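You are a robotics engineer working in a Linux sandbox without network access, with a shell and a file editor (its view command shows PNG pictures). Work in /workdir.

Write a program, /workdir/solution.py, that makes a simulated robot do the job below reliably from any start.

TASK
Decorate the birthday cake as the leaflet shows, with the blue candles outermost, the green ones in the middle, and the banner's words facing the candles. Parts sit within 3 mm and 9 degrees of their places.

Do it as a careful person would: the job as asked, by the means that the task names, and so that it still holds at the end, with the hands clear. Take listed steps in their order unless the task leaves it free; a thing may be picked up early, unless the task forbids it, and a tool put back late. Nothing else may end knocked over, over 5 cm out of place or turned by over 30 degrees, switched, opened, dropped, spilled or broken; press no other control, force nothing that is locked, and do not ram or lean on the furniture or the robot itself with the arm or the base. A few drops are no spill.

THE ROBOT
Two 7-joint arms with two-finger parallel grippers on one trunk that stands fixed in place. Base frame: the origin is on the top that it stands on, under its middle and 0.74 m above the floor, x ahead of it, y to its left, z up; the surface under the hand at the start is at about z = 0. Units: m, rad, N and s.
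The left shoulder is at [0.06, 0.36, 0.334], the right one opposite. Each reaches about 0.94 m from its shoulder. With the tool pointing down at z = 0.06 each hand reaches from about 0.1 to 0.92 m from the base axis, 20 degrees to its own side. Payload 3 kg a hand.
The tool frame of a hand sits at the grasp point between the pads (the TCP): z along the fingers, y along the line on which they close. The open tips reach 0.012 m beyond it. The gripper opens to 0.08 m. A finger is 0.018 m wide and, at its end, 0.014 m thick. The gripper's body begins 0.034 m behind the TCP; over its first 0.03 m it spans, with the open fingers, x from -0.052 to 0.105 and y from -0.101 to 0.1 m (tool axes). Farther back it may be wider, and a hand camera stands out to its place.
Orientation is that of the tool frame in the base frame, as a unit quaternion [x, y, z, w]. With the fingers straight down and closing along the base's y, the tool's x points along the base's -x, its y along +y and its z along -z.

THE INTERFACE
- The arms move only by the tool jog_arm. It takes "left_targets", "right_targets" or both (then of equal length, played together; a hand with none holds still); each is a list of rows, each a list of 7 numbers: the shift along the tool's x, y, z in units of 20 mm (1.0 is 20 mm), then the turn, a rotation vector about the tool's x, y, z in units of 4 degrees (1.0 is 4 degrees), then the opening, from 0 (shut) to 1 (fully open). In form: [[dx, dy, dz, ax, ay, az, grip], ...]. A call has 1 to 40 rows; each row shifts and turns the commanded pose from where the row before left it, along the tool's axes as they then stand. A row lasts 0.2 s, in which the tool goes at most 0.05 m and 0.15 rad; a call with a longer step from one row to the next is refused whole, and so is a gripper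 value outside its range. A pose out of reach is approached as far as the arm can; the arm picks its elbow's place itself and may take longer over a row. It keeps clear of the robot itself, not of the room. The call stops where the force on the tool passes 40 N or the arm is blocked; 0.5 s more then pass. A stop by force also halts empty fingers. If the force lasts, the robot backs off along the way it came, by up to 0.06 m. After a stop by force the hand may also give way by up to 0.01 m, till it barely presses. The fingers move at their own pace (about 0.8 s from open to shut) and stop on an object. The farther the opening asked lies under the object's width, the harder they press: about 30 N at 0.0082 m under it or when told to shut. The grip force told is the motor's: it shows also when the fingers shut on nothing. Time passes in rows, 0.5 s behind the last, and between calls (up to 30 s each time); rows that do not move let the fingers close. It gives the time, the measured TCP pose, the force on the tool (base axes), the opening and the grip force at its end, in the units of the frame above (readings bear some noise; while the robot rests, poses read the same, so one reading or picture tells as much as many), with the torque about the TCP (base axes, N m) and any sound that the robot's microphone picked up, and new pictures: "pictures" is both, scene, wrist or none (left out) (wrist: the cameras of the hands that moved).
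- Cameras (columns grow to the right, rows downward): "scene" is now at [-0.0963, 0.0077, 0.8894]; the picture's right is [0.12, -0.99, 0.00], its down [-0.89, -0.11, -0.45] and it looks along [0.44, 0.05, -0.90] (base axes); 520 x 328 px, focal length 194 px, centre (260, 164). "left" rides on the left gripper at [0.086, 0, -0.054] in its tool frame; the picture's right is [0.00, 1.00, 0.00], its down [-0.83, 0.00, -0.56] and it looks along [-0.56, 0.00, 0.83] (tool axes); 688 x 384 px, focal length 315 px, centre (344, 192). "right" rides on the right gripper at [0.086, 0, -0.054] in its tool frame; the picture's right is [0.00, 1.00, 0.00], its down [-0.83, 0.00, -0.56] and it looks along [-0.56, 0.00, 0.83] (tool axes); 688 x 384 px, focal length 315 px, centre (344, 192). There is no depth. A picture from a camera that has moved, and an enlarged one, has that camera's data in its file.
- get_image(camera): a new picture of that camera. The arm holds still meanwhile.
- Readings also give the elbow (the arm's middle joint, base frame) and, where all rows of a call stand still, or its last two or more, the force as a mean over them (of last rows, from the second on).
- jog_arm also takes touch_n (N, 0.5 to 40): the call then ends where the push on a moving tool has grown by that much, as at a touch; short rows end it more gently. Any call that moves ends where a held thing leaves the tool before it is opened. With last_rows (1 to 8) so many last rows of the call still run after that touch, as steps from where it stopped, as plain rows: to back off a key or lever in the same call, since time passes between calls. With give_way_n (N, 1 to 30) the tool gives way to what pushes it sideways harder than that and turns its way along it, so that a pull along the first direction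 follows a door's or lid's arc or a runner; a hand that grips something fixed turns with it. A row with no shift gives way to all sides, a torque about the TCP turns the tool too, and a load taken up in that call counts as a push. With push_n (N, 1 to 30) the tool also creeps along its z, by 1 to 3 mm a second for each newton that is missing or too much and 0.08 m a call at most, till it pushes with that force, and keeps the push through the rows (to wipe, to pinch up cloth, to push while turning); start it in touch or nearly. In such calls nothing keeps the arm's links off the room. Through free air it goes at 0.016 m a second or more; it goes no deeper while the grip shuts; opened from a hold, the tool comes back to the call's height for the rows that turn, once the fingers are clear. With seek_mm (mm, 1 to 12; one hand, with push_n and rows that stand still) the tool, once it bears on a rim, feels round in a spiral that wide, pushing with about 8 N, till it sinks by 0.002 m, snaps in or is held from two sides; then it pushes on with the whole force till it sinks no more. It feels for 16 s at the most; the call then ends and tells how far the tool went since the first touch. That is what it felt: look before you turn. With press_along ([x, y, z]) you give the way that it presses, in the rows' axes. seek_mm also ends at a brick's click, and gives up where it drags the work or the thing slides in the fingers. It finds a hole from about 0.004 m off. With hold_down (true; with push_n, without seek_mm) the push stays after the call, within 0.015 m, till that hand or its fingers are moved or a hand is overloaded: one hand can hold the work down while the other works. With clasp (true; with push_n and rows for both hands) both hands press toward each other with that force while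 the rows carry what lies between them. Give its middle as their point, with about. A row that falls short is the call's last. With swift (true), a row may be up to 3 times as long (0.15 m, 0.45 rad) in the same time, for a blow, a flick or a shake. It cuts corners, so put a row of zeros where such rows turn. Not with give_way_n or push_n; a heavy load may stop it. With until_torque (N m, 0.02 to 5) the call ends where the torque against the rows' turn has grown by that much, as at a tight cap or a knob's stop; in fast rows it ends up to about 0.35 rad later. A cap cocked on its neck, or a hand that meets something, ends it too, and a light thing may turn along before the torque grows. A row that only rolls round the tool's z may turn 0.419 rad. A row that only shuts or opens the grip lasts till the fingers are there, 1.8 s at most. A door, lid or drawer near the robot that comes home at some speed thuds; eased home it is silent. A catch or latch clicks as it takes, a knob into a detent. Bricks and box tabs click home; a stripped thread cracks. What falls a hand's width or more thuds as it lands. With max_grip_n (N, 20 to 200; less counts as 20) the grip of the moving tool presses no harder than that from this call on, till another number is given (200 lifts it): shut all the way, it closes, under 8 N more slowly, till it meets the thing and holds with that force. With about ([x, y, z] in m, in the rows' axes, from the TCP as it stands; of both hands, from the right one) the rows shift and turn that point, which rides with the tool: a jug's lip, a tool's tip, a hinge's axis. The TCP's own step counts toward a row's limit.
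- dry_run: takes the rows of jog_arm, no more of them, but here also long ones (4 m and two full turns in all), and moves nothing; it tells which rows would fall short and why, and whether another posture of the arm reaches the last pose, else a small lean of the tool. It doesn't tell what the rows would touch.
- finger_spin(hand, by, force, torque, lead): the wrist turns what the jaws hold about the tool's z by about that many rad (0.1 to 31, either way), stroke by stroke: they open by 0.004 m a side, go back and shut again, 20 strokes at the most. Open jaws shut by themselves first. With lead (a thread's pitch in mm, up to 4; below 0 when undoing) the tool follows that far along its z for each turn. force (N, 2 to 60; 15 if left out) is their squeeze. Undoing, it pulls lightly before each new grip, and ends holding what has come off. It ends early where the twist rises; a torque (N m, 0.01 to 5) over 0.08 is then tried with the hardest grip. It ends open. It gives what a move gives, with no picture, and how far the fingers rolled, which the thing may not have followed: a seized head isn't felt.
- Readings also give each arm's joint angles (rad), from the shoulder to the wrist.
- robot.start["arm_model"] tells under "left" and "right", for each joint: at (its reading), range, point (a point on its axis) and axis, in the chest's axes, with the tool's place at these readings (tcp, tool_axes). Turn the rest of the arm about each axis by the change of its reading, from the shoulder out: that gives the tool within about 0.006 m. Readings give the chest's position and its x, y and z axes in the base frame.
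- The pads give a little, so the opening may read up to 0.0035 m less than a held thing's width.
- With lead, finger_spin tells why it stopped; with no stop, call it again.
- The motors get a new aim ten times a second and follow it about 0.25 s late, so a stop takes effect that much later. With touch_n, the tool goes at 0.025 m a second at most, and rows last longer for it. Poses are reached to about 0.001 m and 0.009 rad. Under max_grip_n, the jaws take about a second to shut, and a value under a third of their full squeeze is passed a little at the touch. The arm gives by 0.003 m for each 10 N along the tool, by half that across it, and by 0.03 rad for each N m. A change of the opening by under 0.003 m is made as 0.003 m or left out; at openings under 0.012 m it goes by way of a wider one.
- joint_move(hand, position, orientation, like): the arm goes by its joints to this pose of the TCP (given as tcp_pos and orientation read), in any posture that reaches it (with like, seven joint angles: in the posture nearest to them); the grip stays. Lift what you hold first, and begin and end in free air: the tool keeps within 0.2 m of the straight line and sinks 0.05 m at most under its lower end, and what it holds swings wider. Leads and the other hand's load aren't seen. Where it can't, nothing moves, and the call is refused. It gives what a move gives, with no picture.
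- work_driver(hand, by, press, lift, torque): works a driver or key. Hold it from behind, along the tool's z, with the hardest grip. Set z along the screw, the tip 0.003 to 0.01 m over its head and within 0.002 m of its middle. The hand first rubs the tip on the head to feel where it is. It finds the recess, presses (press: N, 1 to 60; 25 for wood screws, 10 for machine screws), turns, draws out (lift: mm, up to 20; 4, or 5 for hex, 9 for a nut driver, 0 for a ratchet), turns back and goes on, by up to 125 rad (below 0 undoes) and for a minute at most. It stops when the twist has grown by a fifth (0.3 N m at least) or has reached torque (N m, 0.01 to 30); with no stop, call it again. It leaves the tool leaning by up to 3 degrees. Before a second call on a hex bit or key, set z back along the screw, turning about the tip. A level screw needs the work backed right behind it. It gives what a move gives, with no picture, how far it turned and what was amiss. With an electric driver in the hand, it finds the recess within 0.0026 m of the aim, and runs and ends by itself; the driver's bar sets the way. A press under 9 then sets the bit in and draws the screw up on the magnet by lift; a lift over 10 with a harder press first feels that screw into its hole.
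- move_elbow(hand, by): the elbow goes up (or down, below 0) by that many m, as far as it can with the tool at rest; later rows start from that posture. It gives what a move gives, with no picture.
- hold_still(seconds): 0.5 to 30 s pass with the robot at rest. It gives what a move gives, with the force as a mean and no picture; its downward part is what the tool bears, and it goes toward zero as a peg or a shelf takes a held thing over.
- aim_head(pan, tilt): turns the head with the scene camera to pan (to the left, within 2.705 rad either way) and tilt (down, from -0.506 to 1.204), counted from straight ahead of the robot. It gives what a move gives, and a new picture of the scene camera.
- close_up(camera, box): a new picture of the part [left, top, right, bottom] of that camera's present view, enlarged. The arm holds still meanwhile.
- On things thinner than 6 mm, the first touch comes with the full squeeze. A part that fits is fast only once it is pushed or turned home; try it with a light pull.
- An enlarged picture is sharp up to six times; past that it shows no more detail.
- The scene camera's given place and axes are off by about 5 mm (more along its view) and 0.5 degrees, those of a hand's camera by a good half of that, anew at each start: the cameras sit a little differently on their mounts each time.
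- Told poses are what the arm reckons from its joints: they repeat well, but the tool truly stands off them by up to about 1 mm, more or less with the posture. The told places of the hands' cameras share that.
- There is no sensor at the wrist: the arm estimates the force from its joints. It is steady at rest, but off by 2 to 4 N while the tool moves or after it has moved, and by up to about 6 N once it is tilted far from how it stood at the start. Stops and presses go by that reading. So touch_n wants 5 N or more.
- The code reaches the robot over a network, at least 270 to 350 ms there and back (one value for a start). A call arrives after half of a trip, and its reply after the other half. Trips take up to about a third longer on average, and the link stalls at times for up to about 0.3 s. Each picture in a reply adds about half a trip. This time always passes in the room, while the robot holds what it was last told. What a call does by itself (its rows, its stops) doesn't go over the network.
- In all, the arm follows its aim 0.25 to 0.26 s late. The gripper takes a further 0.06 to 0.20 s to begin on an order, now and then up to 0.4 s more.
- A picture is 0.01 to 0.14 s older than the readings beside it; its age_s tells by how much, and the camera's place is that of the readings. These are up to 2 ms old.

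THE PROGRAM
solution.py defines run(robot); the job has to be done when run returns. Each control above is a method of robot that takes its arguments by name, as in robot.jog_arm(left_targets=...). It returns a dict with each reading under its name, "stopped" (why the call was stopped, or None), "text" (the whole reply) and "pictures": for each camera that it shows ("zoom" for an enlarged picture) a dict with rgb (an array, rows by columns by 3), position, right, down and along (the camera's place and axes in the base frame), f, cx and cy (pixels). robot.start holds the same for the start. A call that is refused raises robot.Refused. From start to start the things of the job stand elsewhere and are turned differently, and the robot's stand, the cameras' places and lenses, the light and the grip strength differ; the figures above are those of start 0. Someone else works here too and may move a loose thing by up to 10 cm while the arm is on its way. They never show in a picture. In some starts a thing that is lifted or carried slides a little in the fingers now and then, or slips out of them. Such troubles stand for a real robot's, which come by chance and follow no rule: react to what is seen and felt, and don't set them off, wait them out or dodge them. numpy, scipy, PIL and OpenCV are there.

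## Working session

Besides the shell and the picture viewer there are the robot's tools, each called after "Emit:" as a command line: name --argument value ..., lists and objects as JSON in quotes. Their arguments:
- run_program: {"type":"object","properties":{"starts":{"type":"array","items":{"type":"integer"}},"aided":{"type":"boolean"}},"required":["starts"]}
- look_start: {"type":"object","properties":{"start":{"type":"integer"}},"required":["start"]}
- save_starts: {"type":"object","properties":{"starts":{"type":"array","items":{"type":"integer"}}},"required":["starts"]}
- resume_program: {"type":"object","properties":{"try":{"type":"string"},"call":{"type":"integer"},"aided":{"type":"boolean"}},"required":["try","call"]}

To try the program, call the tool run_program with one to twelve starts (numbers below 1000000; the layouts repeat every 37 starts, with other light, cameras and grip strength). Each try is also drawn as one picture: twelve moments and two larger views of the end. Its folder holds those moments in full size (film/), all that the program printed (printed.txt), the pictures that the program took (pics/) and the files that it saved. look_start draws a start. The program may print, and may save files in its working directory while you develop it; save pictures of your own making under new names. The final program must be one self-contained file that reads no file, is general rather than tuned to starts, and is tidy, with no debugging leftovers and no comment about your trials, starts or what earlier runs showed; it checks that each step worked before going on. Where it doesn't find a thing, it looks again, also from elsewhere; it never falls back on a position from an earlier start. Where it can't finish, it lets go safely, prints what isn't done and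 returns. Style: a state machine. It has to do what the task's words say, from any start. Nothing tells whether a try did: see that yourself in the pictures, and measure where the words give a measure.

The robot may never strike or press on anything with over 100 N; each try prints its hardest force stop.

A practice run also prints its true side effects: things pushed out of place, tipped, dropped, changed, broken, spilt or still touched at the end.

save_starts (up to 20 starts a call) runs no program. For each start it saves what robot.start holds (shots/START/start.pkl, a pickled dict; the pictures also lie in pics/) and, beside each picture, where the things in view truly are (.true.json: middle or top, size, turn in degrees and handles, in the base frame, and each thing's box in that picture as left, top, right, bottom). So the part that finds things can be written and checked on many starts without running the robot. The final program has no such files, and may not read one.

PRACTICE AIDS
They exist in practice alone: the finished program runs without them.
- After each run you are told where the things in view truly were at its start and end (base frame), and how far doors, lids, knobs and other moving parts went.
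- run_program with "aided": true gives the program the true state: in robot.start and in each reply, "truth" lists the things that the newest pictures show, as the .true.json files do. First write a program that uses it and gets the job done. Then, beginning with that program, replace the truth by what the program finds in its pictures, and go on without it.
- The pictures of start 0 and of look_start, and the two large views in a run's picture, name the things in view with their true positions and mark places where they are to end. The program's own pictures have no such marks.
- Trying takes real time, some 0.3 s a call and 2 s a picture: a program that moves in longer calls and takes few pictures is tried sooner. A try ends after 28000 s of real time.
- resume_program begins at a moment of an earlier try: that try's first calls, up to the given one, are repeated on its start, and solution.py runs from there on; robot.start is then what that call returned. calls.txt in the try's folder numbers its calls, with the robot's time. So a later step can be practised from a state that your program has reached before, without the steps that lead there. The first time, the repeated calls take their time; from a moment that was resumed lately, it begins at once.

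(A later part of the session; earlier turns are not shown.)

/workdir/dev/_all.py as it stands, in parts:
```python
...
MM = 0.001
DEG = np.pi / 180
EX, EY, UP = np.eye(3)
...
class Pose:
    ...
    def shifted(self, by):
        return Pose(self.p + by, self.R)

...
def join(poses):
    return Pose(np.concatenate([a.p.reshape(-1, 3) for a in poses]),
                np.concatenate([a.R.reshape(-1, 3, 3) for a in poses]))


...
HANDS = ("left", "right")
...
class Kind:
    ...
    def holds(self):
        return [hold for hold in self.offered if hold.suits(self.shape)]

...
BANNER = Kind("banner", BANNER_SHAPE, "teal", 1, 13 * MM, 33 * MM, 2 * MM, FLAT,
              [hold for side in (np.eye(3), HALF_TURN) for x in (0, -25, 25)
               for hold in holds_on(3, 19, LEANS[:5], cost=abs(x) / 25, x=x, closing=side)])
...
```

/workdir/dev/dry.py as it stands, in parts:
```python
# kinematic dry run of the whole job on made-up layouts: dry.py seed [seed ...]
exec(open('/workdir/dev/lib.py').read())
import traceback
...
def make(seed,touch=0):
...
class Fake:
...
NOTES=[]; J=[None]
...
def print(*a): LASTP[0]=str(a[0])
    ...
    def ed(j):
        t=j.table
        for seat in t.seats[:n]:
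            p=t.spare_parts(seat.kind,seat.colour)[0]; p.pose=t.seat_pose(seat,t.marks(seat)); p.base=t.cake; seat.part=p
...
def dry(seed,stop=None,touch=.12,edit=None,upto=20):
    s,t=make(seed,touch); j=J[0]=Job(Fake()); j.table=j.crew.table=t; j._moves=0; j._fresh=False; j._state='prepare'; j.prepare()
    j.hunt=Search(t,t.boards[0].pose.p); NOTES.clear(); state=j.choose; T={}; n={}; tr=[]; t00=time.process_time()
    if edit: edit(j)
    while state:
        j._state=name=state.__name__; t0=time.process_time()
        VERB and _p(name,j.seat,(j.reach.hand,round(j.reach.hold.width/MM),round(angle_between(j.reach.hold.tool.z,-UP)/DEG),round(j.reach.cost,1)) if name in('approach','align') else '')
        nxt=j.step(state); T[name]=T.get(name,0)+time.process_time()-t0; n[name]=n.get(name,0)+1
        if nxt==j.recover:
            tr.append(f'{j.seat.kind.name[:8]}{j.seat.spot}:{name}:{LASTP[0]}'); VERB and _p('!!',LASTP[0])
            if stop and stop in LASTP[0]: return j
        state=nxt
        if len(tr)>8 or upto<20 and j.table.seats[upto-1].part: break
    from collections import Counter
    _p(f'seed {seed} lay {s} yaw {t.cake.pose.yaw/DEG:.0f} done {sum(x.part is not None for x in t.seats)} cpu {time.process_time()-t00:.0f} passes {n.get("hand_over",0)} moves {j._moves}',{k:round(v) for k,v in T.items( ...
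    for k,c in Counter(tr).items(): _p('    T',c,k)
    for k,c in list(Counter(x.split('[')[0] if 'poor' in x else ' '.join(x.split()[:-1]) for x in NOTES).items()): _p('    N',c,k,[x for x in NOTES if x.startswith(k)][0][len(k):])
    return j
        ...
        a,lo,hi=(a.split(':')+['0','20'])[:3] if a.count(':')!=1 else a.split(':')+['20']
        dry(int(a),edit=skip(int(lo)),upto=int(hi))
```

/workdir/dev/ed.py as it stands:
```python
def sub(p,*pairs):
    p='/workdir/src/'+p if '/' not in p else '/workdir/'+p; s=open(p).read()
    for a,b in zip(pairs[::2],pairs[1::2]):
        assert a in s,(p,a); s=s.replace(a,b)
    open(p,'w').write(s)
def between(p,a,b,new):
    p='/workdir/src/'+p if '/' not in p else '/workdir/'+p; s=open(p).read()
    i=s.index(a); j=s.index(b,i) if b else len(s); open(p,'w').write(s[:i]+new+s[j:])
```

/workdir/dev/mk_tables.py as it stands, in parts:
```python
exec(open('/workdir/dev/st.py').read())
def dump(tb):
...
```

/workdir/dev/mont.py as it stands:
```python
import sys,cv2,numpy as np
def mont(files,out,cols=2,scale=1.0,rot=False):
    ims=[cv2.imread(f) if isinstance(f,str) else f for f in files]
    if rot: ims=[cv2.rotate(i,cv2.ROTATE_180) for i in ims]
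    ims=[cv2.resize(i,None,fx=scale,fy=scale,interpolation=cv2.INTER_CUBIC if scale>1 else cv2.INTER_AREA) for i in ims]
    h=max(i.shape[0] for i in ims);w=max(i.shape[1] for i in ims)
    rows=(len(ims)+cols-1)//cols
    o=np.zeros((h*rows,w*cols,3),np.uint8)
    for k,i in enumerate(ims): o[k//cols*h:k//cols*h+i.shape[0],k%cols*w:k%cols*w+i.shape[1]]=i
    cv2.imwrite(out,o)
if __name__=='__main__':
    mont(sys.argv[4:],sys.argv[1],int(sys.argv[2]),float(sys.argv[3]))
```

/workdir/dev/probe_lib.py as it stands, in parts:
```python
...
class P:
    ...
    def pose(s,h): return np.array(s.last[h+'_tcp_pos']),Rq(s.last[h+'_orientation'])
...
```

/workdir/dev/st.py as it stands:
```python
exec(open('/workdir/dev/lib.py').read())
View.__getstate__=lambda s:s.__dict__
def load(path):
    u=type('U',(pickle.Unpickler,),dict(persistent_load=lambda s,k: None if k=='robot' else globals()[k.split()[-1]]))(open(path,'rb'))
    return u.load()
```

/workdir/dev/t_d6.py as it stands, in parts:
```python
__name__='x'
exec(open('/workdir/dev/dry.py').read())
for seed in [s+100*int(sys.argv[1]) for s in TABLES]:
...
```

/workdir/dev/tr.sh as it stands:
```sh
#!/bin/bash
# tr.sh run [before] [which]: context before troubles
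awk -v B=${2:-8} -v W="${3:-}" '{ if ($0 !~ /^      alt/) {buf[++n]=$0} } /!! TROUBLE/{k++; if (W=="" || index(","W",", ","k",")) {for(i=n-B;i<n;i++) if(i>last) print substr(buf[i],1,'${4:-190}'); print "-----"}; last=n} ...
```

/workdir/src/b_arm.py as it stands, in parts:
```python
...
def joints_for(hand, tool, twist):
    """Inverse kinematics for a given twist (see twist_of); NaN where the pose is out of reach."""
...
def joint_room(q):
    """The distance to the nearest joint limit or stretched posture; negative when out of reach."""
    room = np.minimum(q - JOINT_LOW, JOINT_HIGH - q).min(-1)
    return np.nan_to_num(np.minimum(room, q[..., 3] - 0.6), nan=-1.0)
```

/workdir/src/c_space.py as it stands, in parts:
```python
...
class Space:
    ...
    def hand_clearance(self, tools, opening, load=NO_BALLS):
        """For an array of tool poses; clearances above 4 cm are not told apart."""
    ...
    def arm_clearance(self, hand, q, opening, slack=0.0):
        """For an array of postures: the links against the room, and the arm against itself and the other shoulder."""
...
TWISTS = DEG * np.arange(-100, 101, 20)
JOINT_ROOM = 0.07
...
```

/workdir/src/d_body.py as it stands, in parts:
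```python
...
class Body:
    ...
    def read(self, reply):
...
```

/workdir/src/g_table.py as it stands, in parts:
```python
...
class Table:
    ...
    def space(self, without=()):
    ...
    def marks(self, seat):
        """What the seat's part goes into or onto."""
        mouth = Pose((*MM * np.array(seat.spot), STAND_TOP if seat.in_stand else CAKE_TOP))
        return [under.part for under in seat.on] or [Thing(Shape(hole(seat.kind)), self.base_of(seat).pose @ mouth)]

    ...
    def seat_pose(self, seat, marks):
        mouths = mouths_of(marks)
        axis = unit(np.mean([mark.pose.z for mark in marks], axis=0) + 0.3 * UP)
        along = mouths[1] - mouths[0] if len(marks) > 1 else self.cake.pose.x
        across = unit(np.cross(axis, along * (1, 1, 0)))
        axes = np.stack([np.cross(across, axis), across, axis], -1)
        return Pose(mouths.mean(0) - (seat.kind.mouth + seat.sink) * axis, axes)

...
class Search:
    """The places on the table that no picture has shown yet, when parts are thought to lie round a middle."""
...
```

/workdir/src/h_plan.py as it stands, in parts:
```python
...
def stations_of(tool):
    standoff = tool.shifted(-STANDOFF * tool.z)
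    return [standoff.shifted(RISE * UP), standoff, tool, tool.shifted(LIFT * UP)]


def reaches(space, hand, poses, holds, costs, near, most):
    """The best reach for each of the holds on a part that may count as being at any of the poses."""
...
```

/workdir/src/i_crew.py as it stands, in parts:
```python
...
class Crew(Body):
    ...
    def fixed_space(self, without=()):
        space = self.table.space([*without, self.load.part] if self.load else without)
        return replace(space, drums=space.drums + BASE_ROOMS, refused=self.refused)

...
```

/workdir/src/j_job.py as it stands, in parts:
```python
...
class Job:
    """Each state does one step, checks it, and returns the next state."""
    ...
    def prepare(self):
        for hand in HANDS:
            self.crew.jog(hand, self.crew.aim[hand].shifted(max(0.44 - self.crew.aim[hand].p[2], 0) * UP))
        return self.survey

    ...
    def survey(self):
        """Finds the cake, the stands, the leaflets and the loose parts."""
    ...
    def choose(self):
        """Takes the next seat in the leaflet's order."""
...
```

```bash
cd /workdir; cat > /tmp/a.py <<'E'
exec(open('/workdir/dev/st.py').read())
for f in ['017_start13/states/0272','017_start4/states/0239','017_start5/states/0227']:
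    j=load(f'/workdir/runs/{f}_choose.pkl'); t=j.table; j.choose()
    print(f,j.seat,t.cake.pose.p,t.cake.pose.yaw/DEG,{h:c.round(1) for h,c in j.onward.items()})
    for s in t.seats[3:5]: print(s.part.pose.p,s.part.pose.z)
    part=j.choice[0]; sp=j.crew.fixed_space([part])
    for h in HANDS:
        print(h,[(BANNER.holds.index(r.hold),round(r.cost,1)) for r in reaches(sp,h,part.pose@BANNER.spins,BANNER.holds,np.zeros(len(BANNER.holds)),None,30)])
print([(i,(h.tool.p/MM).round().tolist(),h.tool.z.round(2).tolist()) for i,h in enumerate(BANNER.holds)])
E
python /tmp/a.py
```

```text
017_start13/states/0272 the teal banner at (0, 48) mm [ 0.3638 -0.0975  0.    ] -98.32694601863665 {'left': array([0.5, 1.7, 0.2, 2. , 2.1, inf, inf, 2. , 3.4, inf, inf, 1.4, 1.6, 1.4, 3.5, inf, inf, inf, 2.4, 2.3, 3.7, inf]), 'right': array([1. , 1.8, 0.5, 2.5, 2.2, inf, inf, 2.5, 3.5, inf, inf, 1. , 1.4, 1.2, 3. , inf, inf, inf, 2. , 2.2, 3.5, inf])}
[ 0.4209 -0.0455  0.0482] [ 0.0047 -0.0021  1.0002]
[ 0.403  -0.1648  0.0484] [0.0173 0.0126 1.    ]
left []
right []
017_start4/states/0239 the teal banner at (0, 48) mm [ 0.261  -0.2598  0.    ] 0.30300744560117837 {'left': array([inf, inf, inf, inf, inf, inf, inf, inf, 3.1, inf, inf, inf, inf, 1.4, inf, inf, inf, inf, 2.4, inf, 2.7, inf]), 'right': array([inf, 2.9, inf, inf, 2.9, inf, inf, inf, 2.9, inf, inf, inf, inf, 1.5, inf, inf, inf, inf, inf, inf, 2.9, inf])}
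[ 0.1998 -0.2139  0.0482] [0.0077 0.0132 1.0001]
[ 0.3197 -0.2131  0.0487] [ 0.0028 -0.0019  1.0002]
left []
right [(14, np.float64(1.5)), (3, np.float64(1.5)), (7, np.float64(1.9)), (18, np.float64(1.9)), (11, np.float64(2.4)), (0, np.float64(2.4))]
017_start5/states/0227 the teal banner at (0, 48) mm [ 0.3063 -0.2496  0.    ] 96.80398820327571 {'left': array([inf, inf, inf, inf, inf, inf, inf, inf, inf, inf, inf, inf, inf, inf, inf, inf, inf, inf, inf, inf, inf, inf]), 'right': array([inf, inf, inf, inf, inf, inf, inf, inf, inf, inf, inf, inf, inf, inf, inf, inf, inf, inf, inf, inf, inf, inf])}
[ 0.2649 -0.3166  0.0488] [0.0245 0.0281 0.9995]
[ 0.2515 -0.196   0.0492] [-0.0102 -0.0204  0.9999]
left []
right [(7, np.float64(2.5)), (18, np.float64(2.5))]
[(0, [0.0, 0.0, 22.0], [0.0, 0.0, -1.0]), (1, [1.0, 0.0, 22.0], [-0.37, 0.0, -0.93]), (2, [-1.0, 0.0, 22.0], [0.37, 0.0, -0.93]), (3, [-25.0, 0.0, 22.0], [0.0, 0.0, -1.0]), (4, [-24.0, 0.0, 22.0], [-0.37, 0.0, -0.93]), (5, [-26.0, 0.0, 22.0], [0.37, 0.0, -0.93]), (6, [-27.0, 0.0, 21.0], [0.71, 0.0, -0.71]), (7, [25.0, 0.0, 22.0], [0.0, 0.0, -1.0]), (8, [26.0, 0.0, 22.0], [-0.37, 0.0, -0.93]), (9, [24.0, 0.0, 22.0], [0.37, 0.0, -0.93]), (10, [27.0, 0.0, 21.0], [-0.71, 0.0, -0.71]), (11, [0.0, 0.0, 22.0], [0.0, 0.0, -1.0]), (12, [-1.0, 0.0, 22.0], [0.37, -0.0, -0.93]), (13, [1.0, -0.0, 22.0], [-0.37, 0.0, -0.93]), (14, [-25.0, 0.0, 22.0], [0.0, 0.0, -1.0]), (15, [-26.0, 0.0, 22.0], [0.37, -0.0, -0.93]), (16, [-24.0, -0.0, 22.0], [-0.37, 0.0, -0.93]), (17, [-27.0, 0.0, 21.0], [0.71, -0.0, -0.71]), (18, [25.0, 0.0, 22.0], [0.0, 0.0, -1.0]), (19, [24.0, 0.0, 22.0], [0.37, -0.0, -0.93]), (20, [26.0, -0.0, 22.0], [-0.37, 0.0, -0.93]), (21, [27.0, -0.0, 21.0], [-0.71, 0.0, -0.71])]
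```

```bash
cd /workdir; cat >> dev/st.py <<'E'
def why(space,hand,tools,opening,stations=None):
    st=stations or stations_of(tools)
    for i in range(len(st[0].p)):
        S=[s[[i]] for s in st]; hc=[round(space.hand_clearance(s,opening)[0]/MM,1) for s in S]; best=None
        for tw in TWISTS:
            q=np.array([joints_for(hand,s,tw)[0] for s in S]); jr=np.nan_to_num(joint_room(q),nan=-9)
            ac=space.arm_clearance(hand,np.nan_to_num(q),opening)
            sc=min(jr.min()-JOINT_ROOM,(ac.min()-.005)*5)
            if best is None or sc>best[0]: best=(sc,round(tw/DEG),jr.round(2).tolist(),(ac/MM).round().tolist(),q[jr.argmin()].round(1).tolist())
        print(hand,i,hc,best[1:])
E
cat > /tmp/a.py <<'E'
exec(open('/workdir/dev/st.py').read())
j=load(f'/workdir/runs/017_start5/states/0227_choose.pkl'); t=j.table; j.choose()
pose=t.seat_pose(j.seat,t.marks(j.seat)).shifted(2*MM*UP); H=join([h.tool for h in BANNER.holds])[[0,1,2,7,11,12,13,18]]
for h in HANDS: why(j.crew.fixed_space(j.choice),h,pose@H,.016)
j=load(f'/workdir/runs/017_start13/states/0272_choose.pkl'); t=j.table; j.choose(); part=j.choice[0]
H=join([h.tool for h in BANNER.holds])[[0,1,2,3,4,5,7,8,9]]
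why(j.crew.fixed_space([part]),'right',part.pose@H,.016)
E
python /tmp/a.py | sed 's/np.float64//g'; sed -n 1,200p src/b_arm.py | grep -n -i "range\|LIMIT\|SHOULDER\|^[A-Z_]* =" | head -20
```

```text
left 0 [(40.0), (40.0), (22.7), (40.0)] (0, [0.35, 0.35, 0.35, 0.35], [-65.0, -64.0, -60.0, -65.0], [1.3, 0.5, 0.0, 1.8, 0.0, 0.8, -3.3])
left 1 [(40.0), (33.8), (3.4), (40.0)] (-20, [0.45, 0.45, 0.46, 0.46], [-44.0, -37.0, -37.0, -54.0], [0.5, 0.2, 0.8, 2.2, -0.2, 0.5, -3.2])
left 2 [(40.0), (37.6), (19.6), (40.0)] (20, [0.27, 0.27, 0.26, 0.26], [-71.0, -70.0, -67.0, -71.0], [1.5, 0.7, -0.3, 1.4, 0.2, 1.4, -3.4])
left 3 [(40.0), (30.5), (13.6), (40.0)] (-100, [0.67, 0.64, 0.61, 0.66], [-54.0, -54.0, -49.0, -54.0], [0.2, 1.1, 1.4, 1.8, -1.2, 1.3, -2.7])
left 4 [(40.0), (40.0), (23.8), (40.0)] (0, [1.15, 1.2, 1.21, 1.17], [-65.0, -64.0, -60.0, -65.0], [1.3, 0.3, 0.0, 1.7, 0.0, 1.0, -0.2])
left 5 [(40.0), (37.6), (2.6), (40.0)] (20, [0.52, 0.6, 0.78, 0.69], [-71.0, -70.0, -67.0, -71.0], [1.5, 0.7, -0.3, 1.1, 0.2, 1.7, -0.2])
left 6 [(40.0), (33.8), (20.2), (40.0)] (-20, [0.88, 0.85, 0.84, 0.94], [-44.0, -37.0, -37.0, -54.0], [0.9, 0.4, 0.4, 2.1, -0.2, 0.3, -0.0])
left 7 [(40.0), (30.5), (13.6), (40.0)] (-100, [0.67, 0.64, 0.61, 0.66], [-54.0, -54.0, -49.0, -54.0], [0.2, 1.1, 1.4, 1.8, -1.2, 1.3, 0.5])
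right 0 [(40.0), (40.0), (22.7), (40.0)] (100, [0.03, -0.06, -0.12, -0.01], [21.0, 11.0, -21.0, 23.0], [1.2, -1.3, -1.1, 3.2, -1.1, 1.3, -0.6])
right 1 [(40.0), (33.8), (3.4), (40.0)] (80, [0.16, 0.08, 0.0, 0.1], [33.0, 39.0, 3.0, 23.0], [1.5, -1.0, -1.0, 3.0, -1.0, 1.4, -0.3])
right 2 [(40.0), (37.6), (19.6), (40.0)] (-60, [-0.02, -0.11, -0.17, -0.06], [2.0, 9.0, 6.0, 9.0], [-0.2, -1.0, 0.7, 3.2, 1.1, 1.2, -2.2])
right 3 [(40.0), (30.5), (13.6), (40.0)] (-100, [0.05, -0.03, -0.09, 0.02], [16.0, 15.0, 3.0, 16.0], [-0.1, -1.2, 1.1, 3.1, 1.1, 1.2, -1.8])
right 4 [(40.0), (40.0), (23.8), (40.0)] (100, [-0.1, -0.09, -0.12, -0.1], [21.0, 11.0, -21.0, 23.0], [1.2, -1.3, -1.1, 3.2, -1.1, 1.3, -3.7])
right 5 [(40.0), (37.6), (2.6), (40.0)] (-60, [-0.02, -0.11, -0.17, -0.06], [2.0, 9.0, 6.0, 9.0], [-0.2, -1.0, 0.7, 3.2, 1.1, 1.2, 0.9])
right 6 [(40.0), (33.8), (20.2), (40.0)] (80, [0.16, 0.08, 0.0, 0.1], [33.0, 39.0, 3.0, 23.0], [1.5, -1.0, -1.0, 3.0, -1.0, 1.4, -3.4])
right 7 [(40.0), (30.5), (13.6), (40.0)] (-100, [0.05, -0.03, -0.09, 0.02], [16.0, 15.0, 3.0, 16.0], [-0.1, -1.2, 1.1, 3.1, 1.1, 1.2, 1.3])
right 0 [(40.0), (22.3), (1.1), (40.0)] (-60, [-0.0, 0.03, 0.11, 0.01], [17.0, 26.0, 69.0, 30.0], [-0.8, -0.6, 1.0, 3.0, 0.9, 0.7, 0.8])
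right 1 [(40.0), (21.9), (0.3), (40.0)] (-100, [0.17, 0.19, 0.2, 0.15], [34.0, 57.0, 68.0, 26.0], [-1.5, -1.1, 1.4, 2.9, 1.4, 1.5, 0.2])
right 2 [(40.0), (21.9), (0.3), (40.0)] (-60, [-0.05, -0.03, 0.02, -0.05], [-4.0, 6.0, 40.0, 6.0], [-0.8, -0.6, 1.2, 3.1, 0.4, 0.4, 1.4])
right 3 [(40.0), (24.1), (3.8), (40.0)] (-60, [-0.01, 0.02, 0.11, -0.01], [10.0, 24.0, 53.0, 27.0], [-0.7, -0.6, 1.0, 3.0, 0.9, 0.7, 0.9])
right 4 [(40.0), (20.9), (-6.5), (40.0)] (-80, [0.12, 0.14, 0.18, 0.11], [38.0, 58.0, 71.0, 35.0], [-1.3, -0.8, 1.3, 2.9, 1.3, 1.2, 0.4])
right 5 [(40.0), (22.3), (-5.3), (40.0)] (-60, [-0.03, -0.01, 0.03, -0.04], [-3.0, 10.0, 40.0, 1.0], [-0.8, -0.6, 1.2, 3.1, 0.4, 0.4, 1.5])
right 6 [(40.0), (24.1), (1.5), (40.0)] (-80, [0.05, 0.08, 0.15, 0.05], [-2.0, 37.0, 74.0, 18.0], [-1.1, -0.8, 1.2, 3.0, 1.1, 0.8, 0.6])
right 7 [(40.0), (23.2), (-4.8), (40.0)] (-100, [0.21, 0.22, 0.23, 0.18], [56.0, 79.0, 88.0, 46.0], [-1.6, -1.1, 1.4, 2.9, 1.4, 1.5, 0.2])
right 8 [(40.0), (20.1), (-5.4), (40.0)] (-60, [-0.06, -0.04, 0.02, -0.06], [-1.0, 4.0, 43.0, 4.0], [-0.8, -0.6, 1.1, 3.1, 0.4, 0.5, 1.4])
3:HANDS = ("left", "right")
4:OTHER = {"left": "right", "right": "left"}
5:SIDE = {"left": 1.0, "right": -1.0}
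6:SHOULDER = {hand: np.array([0.06, 0.36 * SIDE[hand], 0.334]) for hand in HANDS}
7:LINKS = ((0, 0, 0), (0, 0, -1), (0, 0.316, 1), (0.0825, 0, 1),
9:WRIST_TO_TOOL = 0.207
10:JOINT_LOW = np.array([-2.862, -1.727, -2.862, 0.105, -2.862, -0.575, -3.647])
11:JOINT_HIGH = np.array([2.862, 1.727, 2.862, 3.036, 2.862, 3.124, 2.076])
12:FULL_OPENING = 0.08
18:    angles = q * np.array([mirror, 1, mirror, -1, mirror, -1, mirror]) + np.pi * (np.arange(7) == 5)
19:    x, y, z, p = (np.broadcast_to(v, q.shape[:-1] + (3,)) for v in (EX, EY, UP, SHOULDER[hand]))
40:    """How far the elbow is swung from its highest place, about the shoulder-wrist line."""
42:    line, elbow = unit(links.p[..., 4, :] - SHOULDER[hand]), links.p[..., 3, :] - SHOULDER[hand]
48:    """The flange's place from the shoulder, and the usual direction of the last link's offset."""
49:    flange = tool.p - WRIST_TO_TOOL * tool.z - SHOULDER[hand]
69:    for _ in range(9):
103:    """The distance to the nearest joint limit or stretched posture; negative when out of reach."""
```

```bash
cd /workdir; dev/tr.sh 017_start0 14 1,2,3,4 150 | grep -v "^    \[.*jog.*g=0.0" | cut -c1-150 | head -50; ls runs/017_start0/states
```

```text
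== choose call=27 t=17 real=285 cpu=42 pics=20 seat=None
== plan call=27 t=17 real=293 cpu=44 pics=20 seat=the red rose at (0, -14) mm
== approach call=27 t=17 real=296 cpu=46 pics=20 seat=the red rose at (0, -14) mm
  reach left w=4 lean=158 cost=4.4 at=[386.6 245.2  31.2] z=[-0.42, 0.33, -0.85]
    [28] move left [407.6 228.9 123.5] dq=0.03 open=80.0 
    [29] jog left n=1 d=[0. 0. 0.] g=16.0 open=16.0 F=[ 0.2 -2.3 -0.3] 
  fit#17 refit_board board q=0.92 sup=[0.92] seen=[326] strain=1.1 d=[-1.  -1.9 -0.2] rot=0.1 at=[356.6 354.9  15.4] tilt=0.0
  fit#18 measure_part rose q=0.79 sup=[0.87, 0.73] seen=[80, 99] strain=1.1 d=[-0.5 -0.9  0. ] rot=1.1 at=[378.5 245.4  20.3] tilt=141.3
    [32] jog left n=2 d=[-1.7 28.  41.9] g=16.0 open=16.0 F=[-0.7 -2.2 -1.6] 
  fit#19 measure_part rose q=0.82 sup=[0.87, 0.9, 0.73] seen=[82, 81, 101] strain=1.3 d=[ 0.7 -0.4  0.5] rot=2.9 at=[379.2 245.   20.7] tilt=144.1
    [34] jog left n=10 d=[-0.1 -1.6 49.1] g=16.0 open=16.0 F=[-0.1 -2.1 -1.6] stopped in row 10 (left hand): the force on the tool changed by as much 
    [35] jog left n=1 d=[0. 0. 0.] g=22.0 open=21.8 F=[ 0.1 -1.8 -1.8] 
    [36] jog left n=3 d=[  0.2   1.9 -45.9] g=22.0 open=21.8 F=[ 0.2 -0.5 -1.5] 
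the left hand did not get hold of the rose
-----
    [198] jog left n=1 d=[0. 0. 0.] g=16.0 open=16.4 F=[-3.2  0.4  0.5] 
  fit#65 refit_board board q=0.97 sup=[0.97] seen=[322] strain=0.1 d=[ 0.2  0.1 -0. ] rot=0.0 at=[ 307.9 -256.7   12. ] tilt=0.0
  fit#66 measure_part post q=0.82 sup=[0.82] seen=[200] strain=1.3 d=[-1.4  0.8  0.1] rot=1.1 at=[ 365.4 -338.8   81.1] tilt=1.1
    [201] jog left n=2 d=[18.7 -3.4 46.7] g=16.0 open=16.4 F=[-0.9 -1.9 -1.1] 
  fit#67 measure_part post q=0.82 sup=[0.82, 0.82] seen=[201, 235] strain=1.6 d=[-0.7 -0.6  0.3] rot=0.1 at=[ 364.7 -339.4   81.4] tilt=1.2
    [203] jog left n=11 d=[-0.7 -0.  50.2] g=16.0 open=16.4 F=[-1.  -1.8  1.2] 
== carry call=205 t=436 real=1186 cpu=145 pics=89 seat=the yellow post at (60, 48) mm
  fit#68 measure_held post q=0.79 sup=[0.79] seen=[212] strain=0.5 d=[-0.2  0.1  0.6] rot=0.0 at=[ 364.4 -339.6  161.6] tilt=1.1
== align call=206 t=436 real=1189 cpu=145 pics=90 seat=the yellow post at (60, 48) mm
  reach left w=6 lean=22 cost=0.2 at=[399.7 -19.2 186.3] z=[-0.38, 0.01, -0.93]
    [207] move left [399.7 -19.2 266.4] dq=0.07 open=5.5 
the right camera gets no view of the seat
-----
== recover call=208 t=440 real=1228 cpu=169 pics=91 seat=the yellow post at (60, 48) mm
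== carry call=208 t=440 real=1228 cpu=169 pics=91 seat=the yellow post at (60, 48) mm
  fit#69 measure_held post q=0.76 sup=[0.76] seen=[212] strain=0.3 d=[-0.   0.1  0.4] rot=0.0 at=[399.4 -18.3 205.1] tilt=0.3
== align call=209 t=440 real=1262 cpu=169 pics=92 seat=the yellow post at (60, 48) mm
  reach left w=6 lean=22 cost=0.1 at=[399.8 -19.2 186. ] z=[-0.38, 0.01, -0.93]
    [210] move left [399.8 -19.2 266. ] dq=0.07 open=5.5 
the right camera gets no view of the seat
-----
== recover call=211 t=465 real=1328 cpu=192 pics=93 seat=the yellow post at (60, 48) mm
== carry call=211 t=465 real=1328 cpu=192 pics=93 seat=the yellow post at (60, 48) mm
  fit#70 measure_held post q=0.77 sup=[0.77] seen=[209] strain=0.1 d=[-0.   0.   0.1] rot=0.0 at=[399.3 -18.8 205.1] tilt=0.3
== align call=212 t=465 real=1368 cpu=193 pics=94 seat=the yellow post at (60, 48) mm
  reach left w=6 lean=22 cost=0.1 at=[399.9 -19.3 186. ] z=[-0.38, 0.01, -0.93]
    [213] move left [399.9 -19.3 266. ] dq=0.07 open=5.5 
the right camera gets no view of the seat
-----
0027_choose.pkl
0036_choose.pkl
0078_choose.pkl
0123_choose.pkl
0166_choose.pkl
0194_choose.pkl
0244_choose.pkl
0273_choose.pkl
0302_choose.pkl
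0331_choose.pkl
0382_choose.pkl
```

```bash
cd /workdir; dev/tr.sh 017_start8 9 1,2,4,7,8,9 190
```

```text
    [114] jog left n=1 d=[0. 0. 0.] g=38.0 open=38.2 F=[-1.3 -0.5  0.7] 
  fit#37 refit_board board q=0.93 sup=[0.93] seen=[239] strain=0.6 d=[ 0.  -0.6 -0.2] rot=0.2 at=[357.8 155.1  14.8] tilt=0.0
  fit#38 measure_part rose q=0.81 sup=[0.84, 0.79] seen=[93, 88] strain=2.6 d=[-4.6  0.8 -0. ] rot=4.1 at=[476.9 113.8  20.3] tilt=14.1
    [117] jog left n=2 d=[-4.8  9.2 50.1] g=38.0 open=38.2 F=[0.7 0.3 1.4] 
  fit#39 measure_part rose q=0.78 sup=[0.84, 0.74, 0.77] seen=[94, 97, 88] strain=2.7 d=[-1.8  0.8 -0.3] rot=2.3 at=[475.2 114.5  20. ] tilt=13.3
    [119] jog left n=10 d=[ 0.4 -1.  49.8] g=38.0 open=38.4 F=[-0.8 -1.8  3.1] stopped in row 10 (left hand): the force on the tool changed by as much as was asked; the commanded pose now li
    [120] jog left n=1 d=[0. 0. 0.] g=44.4 open=44.4 F=[-0.7 -0.7  1.4] 
    [121] jog left n=3 d=[  0.2   0.7 -42. ] g=44.4 open=44.4 F=[-0.5 -0.9 -0.9] 
the left hand did not get hold of the rose
-----
    [123] jog left n=1 d=[0. 0. 0.] g=38.0 open=38.2 F=[ 0.4  0.  -0.3] 
  fit#40 refit_board board q=0.94 sup=[0.94] seen=[273] strain=0.6 d=[ 0.1 -0.2 -0.2] rot=0.0 at=[357.9 154.9  14.8] tilt=0.0
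  fit#41 measure_part rose q=0.82 sup=[0.87, 0.77] seen=[93, 88] strain=1.7 d=[ 1.2 -0.2 -0. ] rot=2.1 at=[476.4 114.4  20.3] tilt=13.2
    [126] jog left n=2 d=[-10.9   5.7  48.1] g=38.0 open=38.2 F=[-0.7  0.   1.4] 
  fit#42 measure_part rose q=0.81 sup=[0.88, 0.78, 0.77] seen=[90, 95, 88] strain=2.1 d=[-0.2 -0.2 -0.2] rot=3.1 at=[476.2 114.1  20.1] tilt=11.4
    [128] jog left n=11 d=[ 1.9  0.2 50.4] g=38.0 open=38.4 F=[-0.3 -1.4  3.1] stopped in row 11 (left hand): the force on the tool changed by as much as was asked; the commanded pose now li
    [129] jog left n=1 d=[0. 0. 0.] g=44.4 open=44.4 F=[-0.5 -2.2  2.5] 
    [130] jog left n=3 d=[ -1.9  -0.2 -42.1] g=44.4 open=44.4 F=[-0.8 -0.9 -1.7] 
the left hand did not get hold of the rose
-----
  fit#53 refit_board board q=0.94 sup=[0.94] seen=[218] strain=0.4 d=[-1.  -0.3  0. ] rot=0.0 at=[357.8 155.9  15. ] tilt=0.0
  fit#54 measure_part rose q=0.91 sup=[0.91, 0.9] seen=[90, 94] strain=0.9 d=[ 1.  -0.3  0. ] rot=0.6 at=[503.  166.4  20.7] tilt=6.4
    [164] jog left n=2 d=[-4.6 -4.5 49.3] g=38.0 open=37.7 F=[-0.8 -0.5  0.7] 
  fit#55 measure_part rose q=0.89 sup=[0.91, 0.84, 0.91] seen=[90, 96, 92] strain=1.5 d=[-0.3 -0.2 -0.1] rot=1.3 at=[502.7 166.2  20.5] tilt=6.0
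    [166] jog left n=10 d=[ 0.6 -0.3 50. ] g=38.0 open=37.7 F=[1.5 0.2 1.7] 
    [167] jog left n=1 d=[0. 0. 0.] g=0.0 open=2.8 F=[-0.1  0.6  3.4] 
    [168] jog left n=1 d=[0. 0. 0.] g=38.0 open=37.7 F=[ 0.3  1.2 -0.9] 
    [169] jog left n=4 d=[ -0.6   0.  -49.4] g=38.0 open=37.7 F=[-1.2  1.1 -3.7] 
the left hand did not get hold of the rose
-----
== approach call=196 t=370 real=924 cpu=116 pics=84 seat=the red rose at (34, 8) mm
  reach right w=36 lean=13 cost=1.5 at=[502.  165.3  16.3] z=[0.08, -0.05, -1.0]
    [197] move right [545.4  87.3 215.5] dq=0.01 open=16.1 
    [198] move right [543.1 135.5 114.5] dq=0.01 open=16.1 
    [199] jog right n=1 d=[0. 0. 0.] g=46.0 open=46.2 F=[ 0.2 -1.7  0. ] 
  fit#65 refit_board board q=0.91 sup=[0.91] seen=[336] strain=0.8 d=[-0.8 -1.4 -0.2] rot=0.2 at=[357.1 154.6  15.4] tilt=0.0
  fit#66 measure_part rose q=0.57 sup=[0.24, 0.9] seen=[97, 93] strain=1.4 d=[ 0.9 -1.   0.1] rot=2.1 at=[501.3 166.6  20.7] tilt=6.6
  fit#67 fit_loose rose q=0.56 sup=[0.22, 0.88] seen=[92, 95] strain=1.3 d=[0. 0. 0.] rot=0.0 at=[501.9 167.9  21. ] tilt=14.5
the rose is no longer there
-----
    [210] jog right n=1 d=[0. 0. 0.] g=16.0 open=18.2 F=[ 0.6 -1.6  0.1] 
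  fit#69 refit_board board q=0.95 sup=[0.95] seen=[203] strain=0.8 d=[ 2.1  0.1 -0.1] rot=0.4 at=[359.2 154.7  14.9] tilt=0.0
  fit#70 measure_part rose q=0.79 sup=[0.86, 0.72] seen=[98, 113] strain=1.7 d=[ 0.9 -1.6  0.3] rot=1.6 at=[505.6 165.   20.2] tilt=138.8
    [213] jog right n=2 d=[-5.  -1.6 48.8] g=16.0 open=15.2 F=[ 0.3 -2.7  1.2] 
  fit#71 measure_part rose q=0.82 sup=[0.87, 0.91, 0.71] seen=[97, 92, 112] strain=1.8 d=[ 0.6 -0.3  0.2] rot=0.6 at=[506.2 164.7  20.2] tilt=139.1
    [215] jog right n=11 d=[-0.6  0.1 50.9] g=16.0 open=15.2 F=[-1.1 -0.3  0.4] stopped in row 11 (right hand): the force on the tool changed by as much as was asked; the commanded pose now 
    [216] jog right n=1 d=[0. 0. 0.] g=21.2 open=21.2 F=[-1.  -0.1  0. ] 
    [217] jog right n=3 d=[  0.8   0.2 -47.5] g=21.2 open=21.2 F=[ 0.5 -0.9 -0.9] 
the right hand did not get hold of the rose
-----
  fit#136 refit_board board q=0.96 sup=[0.96] seen=[180] strain=1.5 d=[-1.7 -0.5 -0.3] rot=0.2 at=[357.8 154.3  14.7] tilt=0.0
  fit#137 measure_part candle holder q=0.77 sup=[0.73, 0.8] seen=[54, 76] strain=1.3 d=[-0.5 -1.4  0.3] rot=1.5 at=[330.8 257.3  18.8] tilt=1.8
    [418] jog right n=2 d=[19.5 -1.4 45.5] g=24.0 open=23.7 F=[-0.2 -0.1  0.9] 
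  fit#138 measure_part candle holder q=0.75 sup=[0.74, 0.7, 0.8] seen=[54, 49, 77] strain=1.9 d=[ 0.1 -0.6  0.6] rot=0.7 at=[330.9 257.   19.1] tilt=1.3
    [420] jog right n=10 d=[ 0.2  0.1 49.7] g=24.0 open=23.7 F=[-1.4 -2.   0.7] 
    [421] jog right n=1 d=[0. 0. 0.] g=0.0 open=20.5 F=[-1.5 -2.1  0.7] 
    [422] jog right n=1 d=[0. 0. 0.] g=26.5 open=26.5 F=[-1.3 -2.1  0.6] 
    [423] jog right n=4 d=[  0.1   0.1 -50.1] g=26.5 open=26.5 F=[-0.7 -1.7 -2.8] 
the right hand did not get hold of the candle holder
-----
```

```bash
cd /workdir; cat dev/fm.py; python dev/fm.py 017_start8 s0.5 39 55 71 138; python - <<'E'
import json,glob,collections,pickle
for s in (0,1,2,3,4,5,6,8,9,11,13,17,18,19):
    try: out=pickle.load(open(f'/workdir/runs/007_start{s}/survey.pkl','rb'))
    except Exception as e: continue
    T={}
    for d in out:
        for t in d['truth']: T[(t['name'],tuple(t['centre']))]=t
    print(s,'R',[(t['tilt'],round(t['centre'][2]*1e3)) for t in T.values() if t['name']=='sugar rose'],'H',[(t['tilt'],round(t['centre'][2]*1e3)) for t in T.values() if t['name']=='candle holder'])
E
```

```text
import sys,cv2,numpy as np
# fm.py run n n n ...  -> v/a.png ; packs the fit overlays into rows of tiles
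run=sys.argv[1]; tiles=[]; sc=0.66; cols=3
for n in sys.argv[2:]:
    if n[0]=='s': sc=float(n[1:]); cols=int(1400/688/sc+.3); continue
    im=cv2.imread(f'/workdir/runs/{run}/fits/{int(n):03d}.jpg')
    tiles+=[cv2.resize(im[:,i:i+688],None,fx=sc,fy=sc,interpolation=cv2.INTER_AREA) for i in range(0,im.shape[1],688)]
while len(tiles)%cols: tiles.append(tiles[0]*0)
cv2.imwrite('/workdir/v/a.png',np.vstack([np.hstack(tiles[i:i+cols]) for i in range(0,len(tiles),cols)]))
0 R [(143, 20), (144, 20), (143, 20)] H [(111, 13), (111, 13), (68, 8), (111, 13), (111, 13), (68, 8)]
3 R [(143, 20), (180, 21), (143, 20)] H [(69, 8), (108, 12), (111, 13), (111, 13), (69, 8), (108, 12)]
4 R [(180, 21), (143, 20), (180, 21)] H [(108, 12), (111, 13), (68, 8), (108, 12), (111, 13), (111, 13)]
6 R [(144, 20), (143, 20), (180, 21)] H [(68, 8), (111, 13), (69, 8), (111, 13), (111, 13), (68, 8)]
8 R [(143, 20), (143, 20), (180, 21)] H [(108, 12), (68, 8), (8, 26), (108, 12), (68, 8), (69, 8)]
9 R [(180, 21), (180, 21), (143, 20)] H [(111, 13), (111, 13), (69, 8), (111, 13), (111, 13), (111, 13)]
11 R [(180, 21), (180, 21), (68, 11)] H [(108, 12), (111, 13), (69, 8), (111, 13), (111, 13), (111, 13)]
13 R [(143, 20), (180, 21), (144, 20)] H [(111, 13), (111, 13), (69, 8), (111, 13), (68, 8), (108, 12)]
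17 R [(67, 11), (144, 20), (180, 21)] H [(68, 8), (68, 8), (69, 8), (111, 13), (111, 13), (68, 8)]
18 R [(143, 20), (180, 21), (180, 21)] H [(111, 13), (111, 13), (111, 13), (111, 13), (111, 13), (111, 13)]
19 R [(143, 20), (144, 20), (144, 20)] H [(69, 8), (111, 13), (108, 12), (108, 12), (68, 8), (111, 13)]
```

View /workdir/v/a.png

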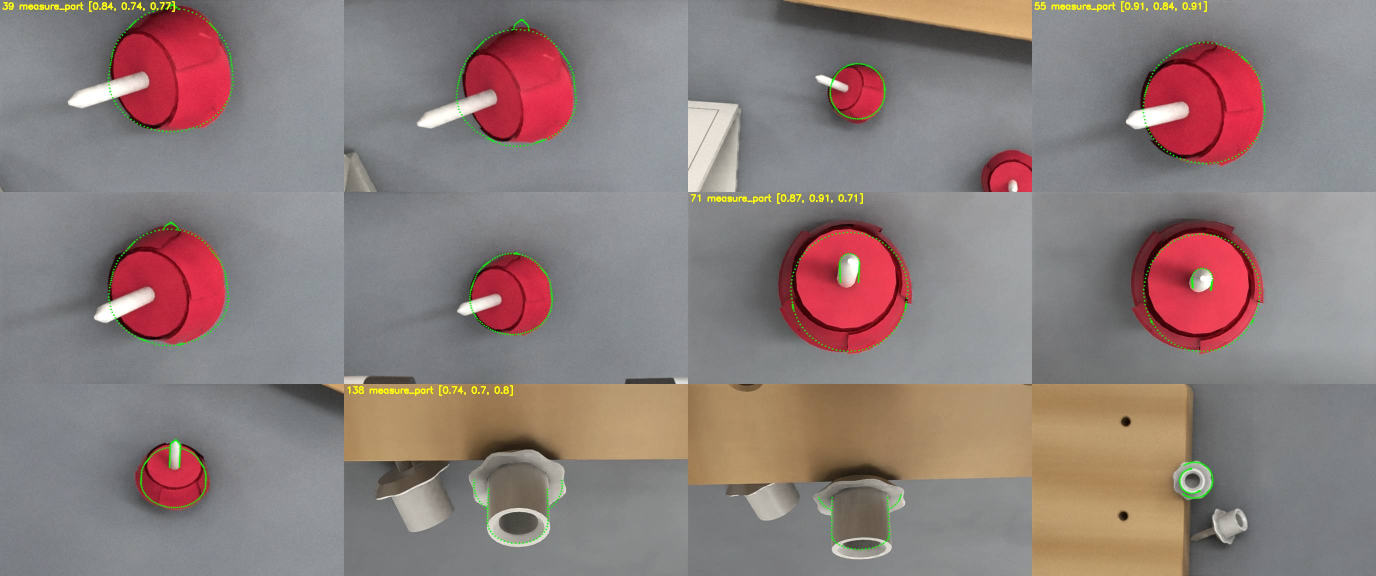

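```bash
cd /workdir; python - <<'E'
exec(open('dev/ed.py').read())
sub('dev/dry.py','''    s,t=make(seed,touch); j=J[0]=Job(Fake()); j.table=j.crew.table=t; j._moves=0; j._fresh=False; j._state='prepare'; j.prepare()
    j.hunt=Search(t,t.boards[0].pose.p); NOTES.clear();''','''    if isinstance(seed,str):
        j=J[0]=load(f"/workdir/runs/{seed.replace('@','/states/')}_choose.pkl"); t=j.table; s=-1; j.crew.robot=Fake(); j._moves=0; j._fresh=False
        upto=min(upto+sum(x.part is not None for x in t.seats),20)
        for x in t.seats+t.parts: x.failures=0
    else:
        s,t=make(seed,touch); j=J[0]=Job(Fake()); j.table=j.crew.table=t; j._moves=0; j._fresh=False; j._state='prepare'; j.prepare()
        j.hunt=Search(t,t.boards[0].pose.p)
    NOTES.clear();''',"dry(int(a),edit","dry(a if '@' in a else int(a),edit","exec(open('/workdir/dev/lib.py').read())","exec(open('/workdir/dev/st.py').read())")
E
V=1 python dev/dry.py 017_start0@0194:0:1 2>&1 | tail -20; sed -n '/call=194/,/\[200\]/p' runs/017_start0/log.txt | cut -c1-120
```

```text
choose the yellow post at (-60, 48) mm 
plan the yellow post at (60, 48) mm 
approach the yellow post at (60, 48) mm ('left', 6, 22, np.float64(0.3))
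carry the yellow post at (60, 48) mm 
align the yellow post at (60, 48) mm ('left', 6, 20, np.float64(0.2))
insert the yellow post at (60, 48) mm 
check the yellow post at (60, 48) mm 
seed 017_start0@0194 lay -1 yaw -91 done 5 cpu 17 passes 0 moves 5 {}
== choose call=194 t=402 real=1125 cpu=132 pics=86 seat=the yellow post at (-60, 48) mm
== plan call=194 t=402 real=1131 cpu=137 pics=86 seat=the yellow post at (60, 48) mm
== approach call=194 t=402 real=1132 cpu=138 pics=86 seat=the yellow post at (60, 48) mm
  reach left w=6 lean=22 cost=0.3 at=[ 367.8 -339.1  143. ] z=[-0.34, -0.15, -0.93]
    [195] move right [ 338.1 -262.2  132.5] dq=0.17 open=16.4 
    [196] move right [ 505.4 -433.8  628.2] dq=0.02 open=16.4 
    [197] move left [ 385.  -331.7  239.4] dq=0.00 open=16.4 
    [198] jog left n=1 d=[0. 0. 0.] g=16.0 open=16.4 F=[-3.2  0.4  0.5] 
  fit#65 refit_board board q=0.97 sup=[0.97] seen=[322] strain=0.1 d=[ 0.2  0.1 -0. ] rot=0.0 at=[ 307.9 -256.7   12. ] 
  fit#66 measure_part post q=0.82 sup=[0.82] seen=[200] strain=1.3 d=[-1.4  0.8  0.1] rot=1.1 at=[ 365.4 -338.8   81.1] 
```

```bash
cd /workdir; dev/tr.sh 017_start18 12 4,5 170; echo; dev/tr.sh 017_start3 12 5,6,7 170
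```

```text
    [678] jog right n=10 d=[ -2.7 -30.6  -4.9] g=0.0 open=20.4 F=[1.1 0.1 2. ] 
    [679] jog right n=1 d=[0. 0. 0.] g=34.0 open=34.4 F=[1.  0.2 1.9] 
    [680] jog right n=5 d=[ 21.    7.8 -76.8] g=34.0 open=34.4 F=[1.9 1.  0.7] 
  fit#210 fit_loose candle holder q=0.94 sup=[0.94] seen=[123] strain=5.1 d=[0. 0. 0.] rot=0.0 at=[ 431.3 -597.3    8.5] tilt=72.1
== choose call=682 t=1612 real=3932 cpu=640 pics=284 seat=the white candle holder at (50.2, -50.2) mm
== plan call=682 t=1612 real=3935 cpu=643 pics=284 seat=the white candle holder at (50.2, -50.2) mm
== approach call=682 t=1612 real=3935 cpu=644 pics=284 seat=the white candle holder at (50.2, -50.2) mm
  reach right w=14 lean=66 cost=3.5 at=[ 448.6 -594.4   17.3] z=[-0.1, -0.04, -0.99]
    [683] move right [ 453.7 -592.4  117. ] dq=0.01 open=34.4 
    [684] jog right n=1 d=[0. 0. 0.] g=24.0 open=24.4 F=[0.6 1.6 1.6] 
== start_over call=685 t=1626 real=3957 cpu=644 pics=285 seat=the white candle holder at (50.2, -50.2) mm
something has been moved
-----
  fit#211 fit_cake hole q=0.58 sup=[0.58] seen=[1065] strain=2.0 d=[0. 0. 0.] rot=0.0 at=[ 353.2 -311.7  135.2] tilt=0.0
    [691] move left [375.  348.9 440.6] dq=0.01 open=15.9 
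  fit#212 refit_board board q=0.93 sup=[0.94, 0.93, 0.0] seen=[767, 271, 0] strain=2.1 d=[-1.9 -0.3  0.2] rot=2.2 at=[ 247.4 -619.    12.2] tilt=0.0
  fit#213 other_board board q=0.94 sup=[0.92, 0.94, 0.96] seen=[748, 743, 594] strain=1.9 d=[0. 0. 0.] rot=0.0 at=[354.5 -44.5  15.2] tilt=0.0
== choose call=692 t=1644 real=3997 cpu=654 pics=289 seat=the white candle holder at (50.2, -50.2) mm
== plan call=692 t=1644 real=4000 cpu=657 pics=289 seat=the white candle holder at (50.2, -50.2) mm
== approach call=692 t=1644 real=4000 cpu=657 pics=289 seat=the white candle holder at (50.2, -50.2) mm
  reach right w=14 lean=66 cost=3.4 at=[ 448.6 -594.4   17.3] z=[-0.1, -0.04, -0.99]
    [693] move right [ 453.7 -592.4  117. ] dq=0.02 open=24.4 
    [694] jog right n=1 d=[0. 0. 0.] g=24.0 open=24.4 F=[2.  0.  1.5] 
== start_over call=695 t=1658 real=4022 cpu=657 pics=290 seat=the white candle holder at (50.2, -50.2) mm
something has been moved
-----

    [156] jog right n=8 d=[  2.2  -2.  -79.9] g=0.0 open=27.3 F=[0.2 0.3 0.3] 
== carry call=156 t=393 real=1065 cpu=164 pics=69 seat=the red rose at (-34, 8) mm
  fit#53 measure_held rose q=0.86 sup=[0.86] seen=[106] strain=0.7 d=[ 0.9 -0.1 -0.5] rot=1.4 at=[ 578.6 -325.1   89.2] tilt=66.4
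== align call=157 t=393 real=1068 cpu=164 pics=70 seat=the red rose at (-34, 8) mm
  reach right w=28 lean=65 cost=4.6 at=[297.4  70.9 103.4] z=[-0.3, 0.85, -0.43]
    [158] move left [495.4 273.5 242.1] dq=0.01 open=16.0 
    [159] move left [411.6 552.4 513.3] dq=0.04 open=16.0 
    [160] move right [ 584.4 -324.9  113.2] dq=0.03 open=27.3 
    [161] move right [ 454.4 -139.5  300.4] dq=0.04 open=27.3 
    [162] move right [297.4  70.9 183.4] dq=0.02 open=27.3 
== start_over call=163 t=416 real=1146 cpu=175 pics=71 seat=the red rose at (-34, 8) mm
something has been moved
-----
  fit#56 other_board board q=0.88 sup=[0.35, 0.94, 0.95] seen=[196, 755, 741] strain=2.7 d=[0. 0. 0.] rot=0.0 at=[357.5 353.   15. ] tilt=0.0
== carry call=170 t=433 real=1198 cpu=181 pics=75 seat=the red rose at (-34, 8) mm
  fit#57 measure_held rose q=0.82 sup=[0.82] seen=[106] strain=1.2 d=[-1.4 -0.2  0.5] rot=1.5 at=[ 397.7 -367.9  468.5] tilt=101.1
== align call=171 t=433 real=1207 cpu=181 pics=76 seat=the red rose at (-34, 8) mm
  reach right w=28 lean=67 cost=4.6 at=[297.3  70.8 104.8] z=[-0.31, 0.86, -0.4]
    [172] move right [297.3  70.7 184.8] dq=0.04 open=27.1 
    [174] move left [467.6  60.1 208.5] dq=0.01 open=16.0 
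  fit#58 register hole q=0.98 sup=[0.98, 0.0] seen=[14, 0] strain=0.5 d=[-0.5 -0.9  0.2] rot=0.0 at=[295.8  72.8  86.2] tilt=0.0
  fit#59 measure_held rose q=0.82 sup=[0.91, 0.75] seen=[92, 108] strain=2.2 d=[-0.6  2.4 -1.5] rot=0.6 at=[296.2  75.9 167.5] tilt=1.3
    [178] jog right n=4 d=[51.7  1.6 18.2] g=0.0 open=27.1 F=[ 3.  -0.1  2.9] 
  fit#60 register hole q=0.44 sup=[0.76, 0.03] seen=[14, 11] strain=0.1 d=[0. 0. 0.] rot=0.0 at=[295.8  72.8  86.2] tilt=0.0
the seat of the red rose at (-34, 8) mm is not to be made out
-----
== recover call=180 t=453 real=1251 cpu=183 pics=82 seat=the red rose at (-34, 8) mm
== carry call=180 t=453 real=1251 cpu=183 pics=82 seat=the red rose at (-34, 8) mm
== align call=181 t=453 real=1253 cpu=184 pics=83 seat=the red rose at (-34, 8) mm
  reach right w=28 lean=68 cost=4.0 at=[296.4  67.8 106.2] z=[-0.06, 0.92, -0.38]
    [182] move right [314.2  58.4 135.7] dq=0.02 open=27.1 
    [183] move right [296.5  67.8 186.2] dq=0.07 open=27.1 
== start_over call=184 t=459 real=1264 cpu=184 pics=84 seat=the red rose at (-34, 8) mm
something has been moved
-----
```

```bash
cd /workdir; grep -h MOVED runs/01[37]_start*/log.txt | head; sed -n '196,198p;207,209p' runs/017_start0/calls.txt | cut -c1-400;  python dev/fm.py 017_start3 s0.5 58 60; dev/tr.sh 017_start6 8 1 150
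```

```text
    MOVED [181] cake leaflet [647. -34. 133.] -91.0 -> [649. -33. 133.] -91.0
    MOVED [97] rose stand [357. 355.  15.] -90.0 -> [358. 353.  15.] -91.0
196 419.7 s joint_move
197 422.9 s joint_move
198 424.0 s jog_arm
207 439.5 s joint_move
208 439.9 s get_image
209 463.6 s close_up
== approach call=120 t=240 real=720 cpu=92 pics=62 seat=the red rose at (34, 8) mm
  reach right w=4 lean=114 cost=3.7 at=[178.5 -27.3  31.7] z=[-0.18, -0.48, -0.86]
    [121] move left [543.1 240.2 393.3] dq=0.02 open=16.5 
    [122] move left [400.3 555.9 533.9] dq=0.02 open=16.5 
    [123] move right [187.4  -3.3 124.7] dq=0.01 open=38.5 
    [124] jog right n=1 d=[0. 0. 0.] g=16.0 open=15.5 F=[ 1.8 -2.5 -3.6] 
== start_over call=125 t=255 real=739 cpu=92 pics=63 seat=the red rose at (34, 8) mm
something has been moved
-----
```

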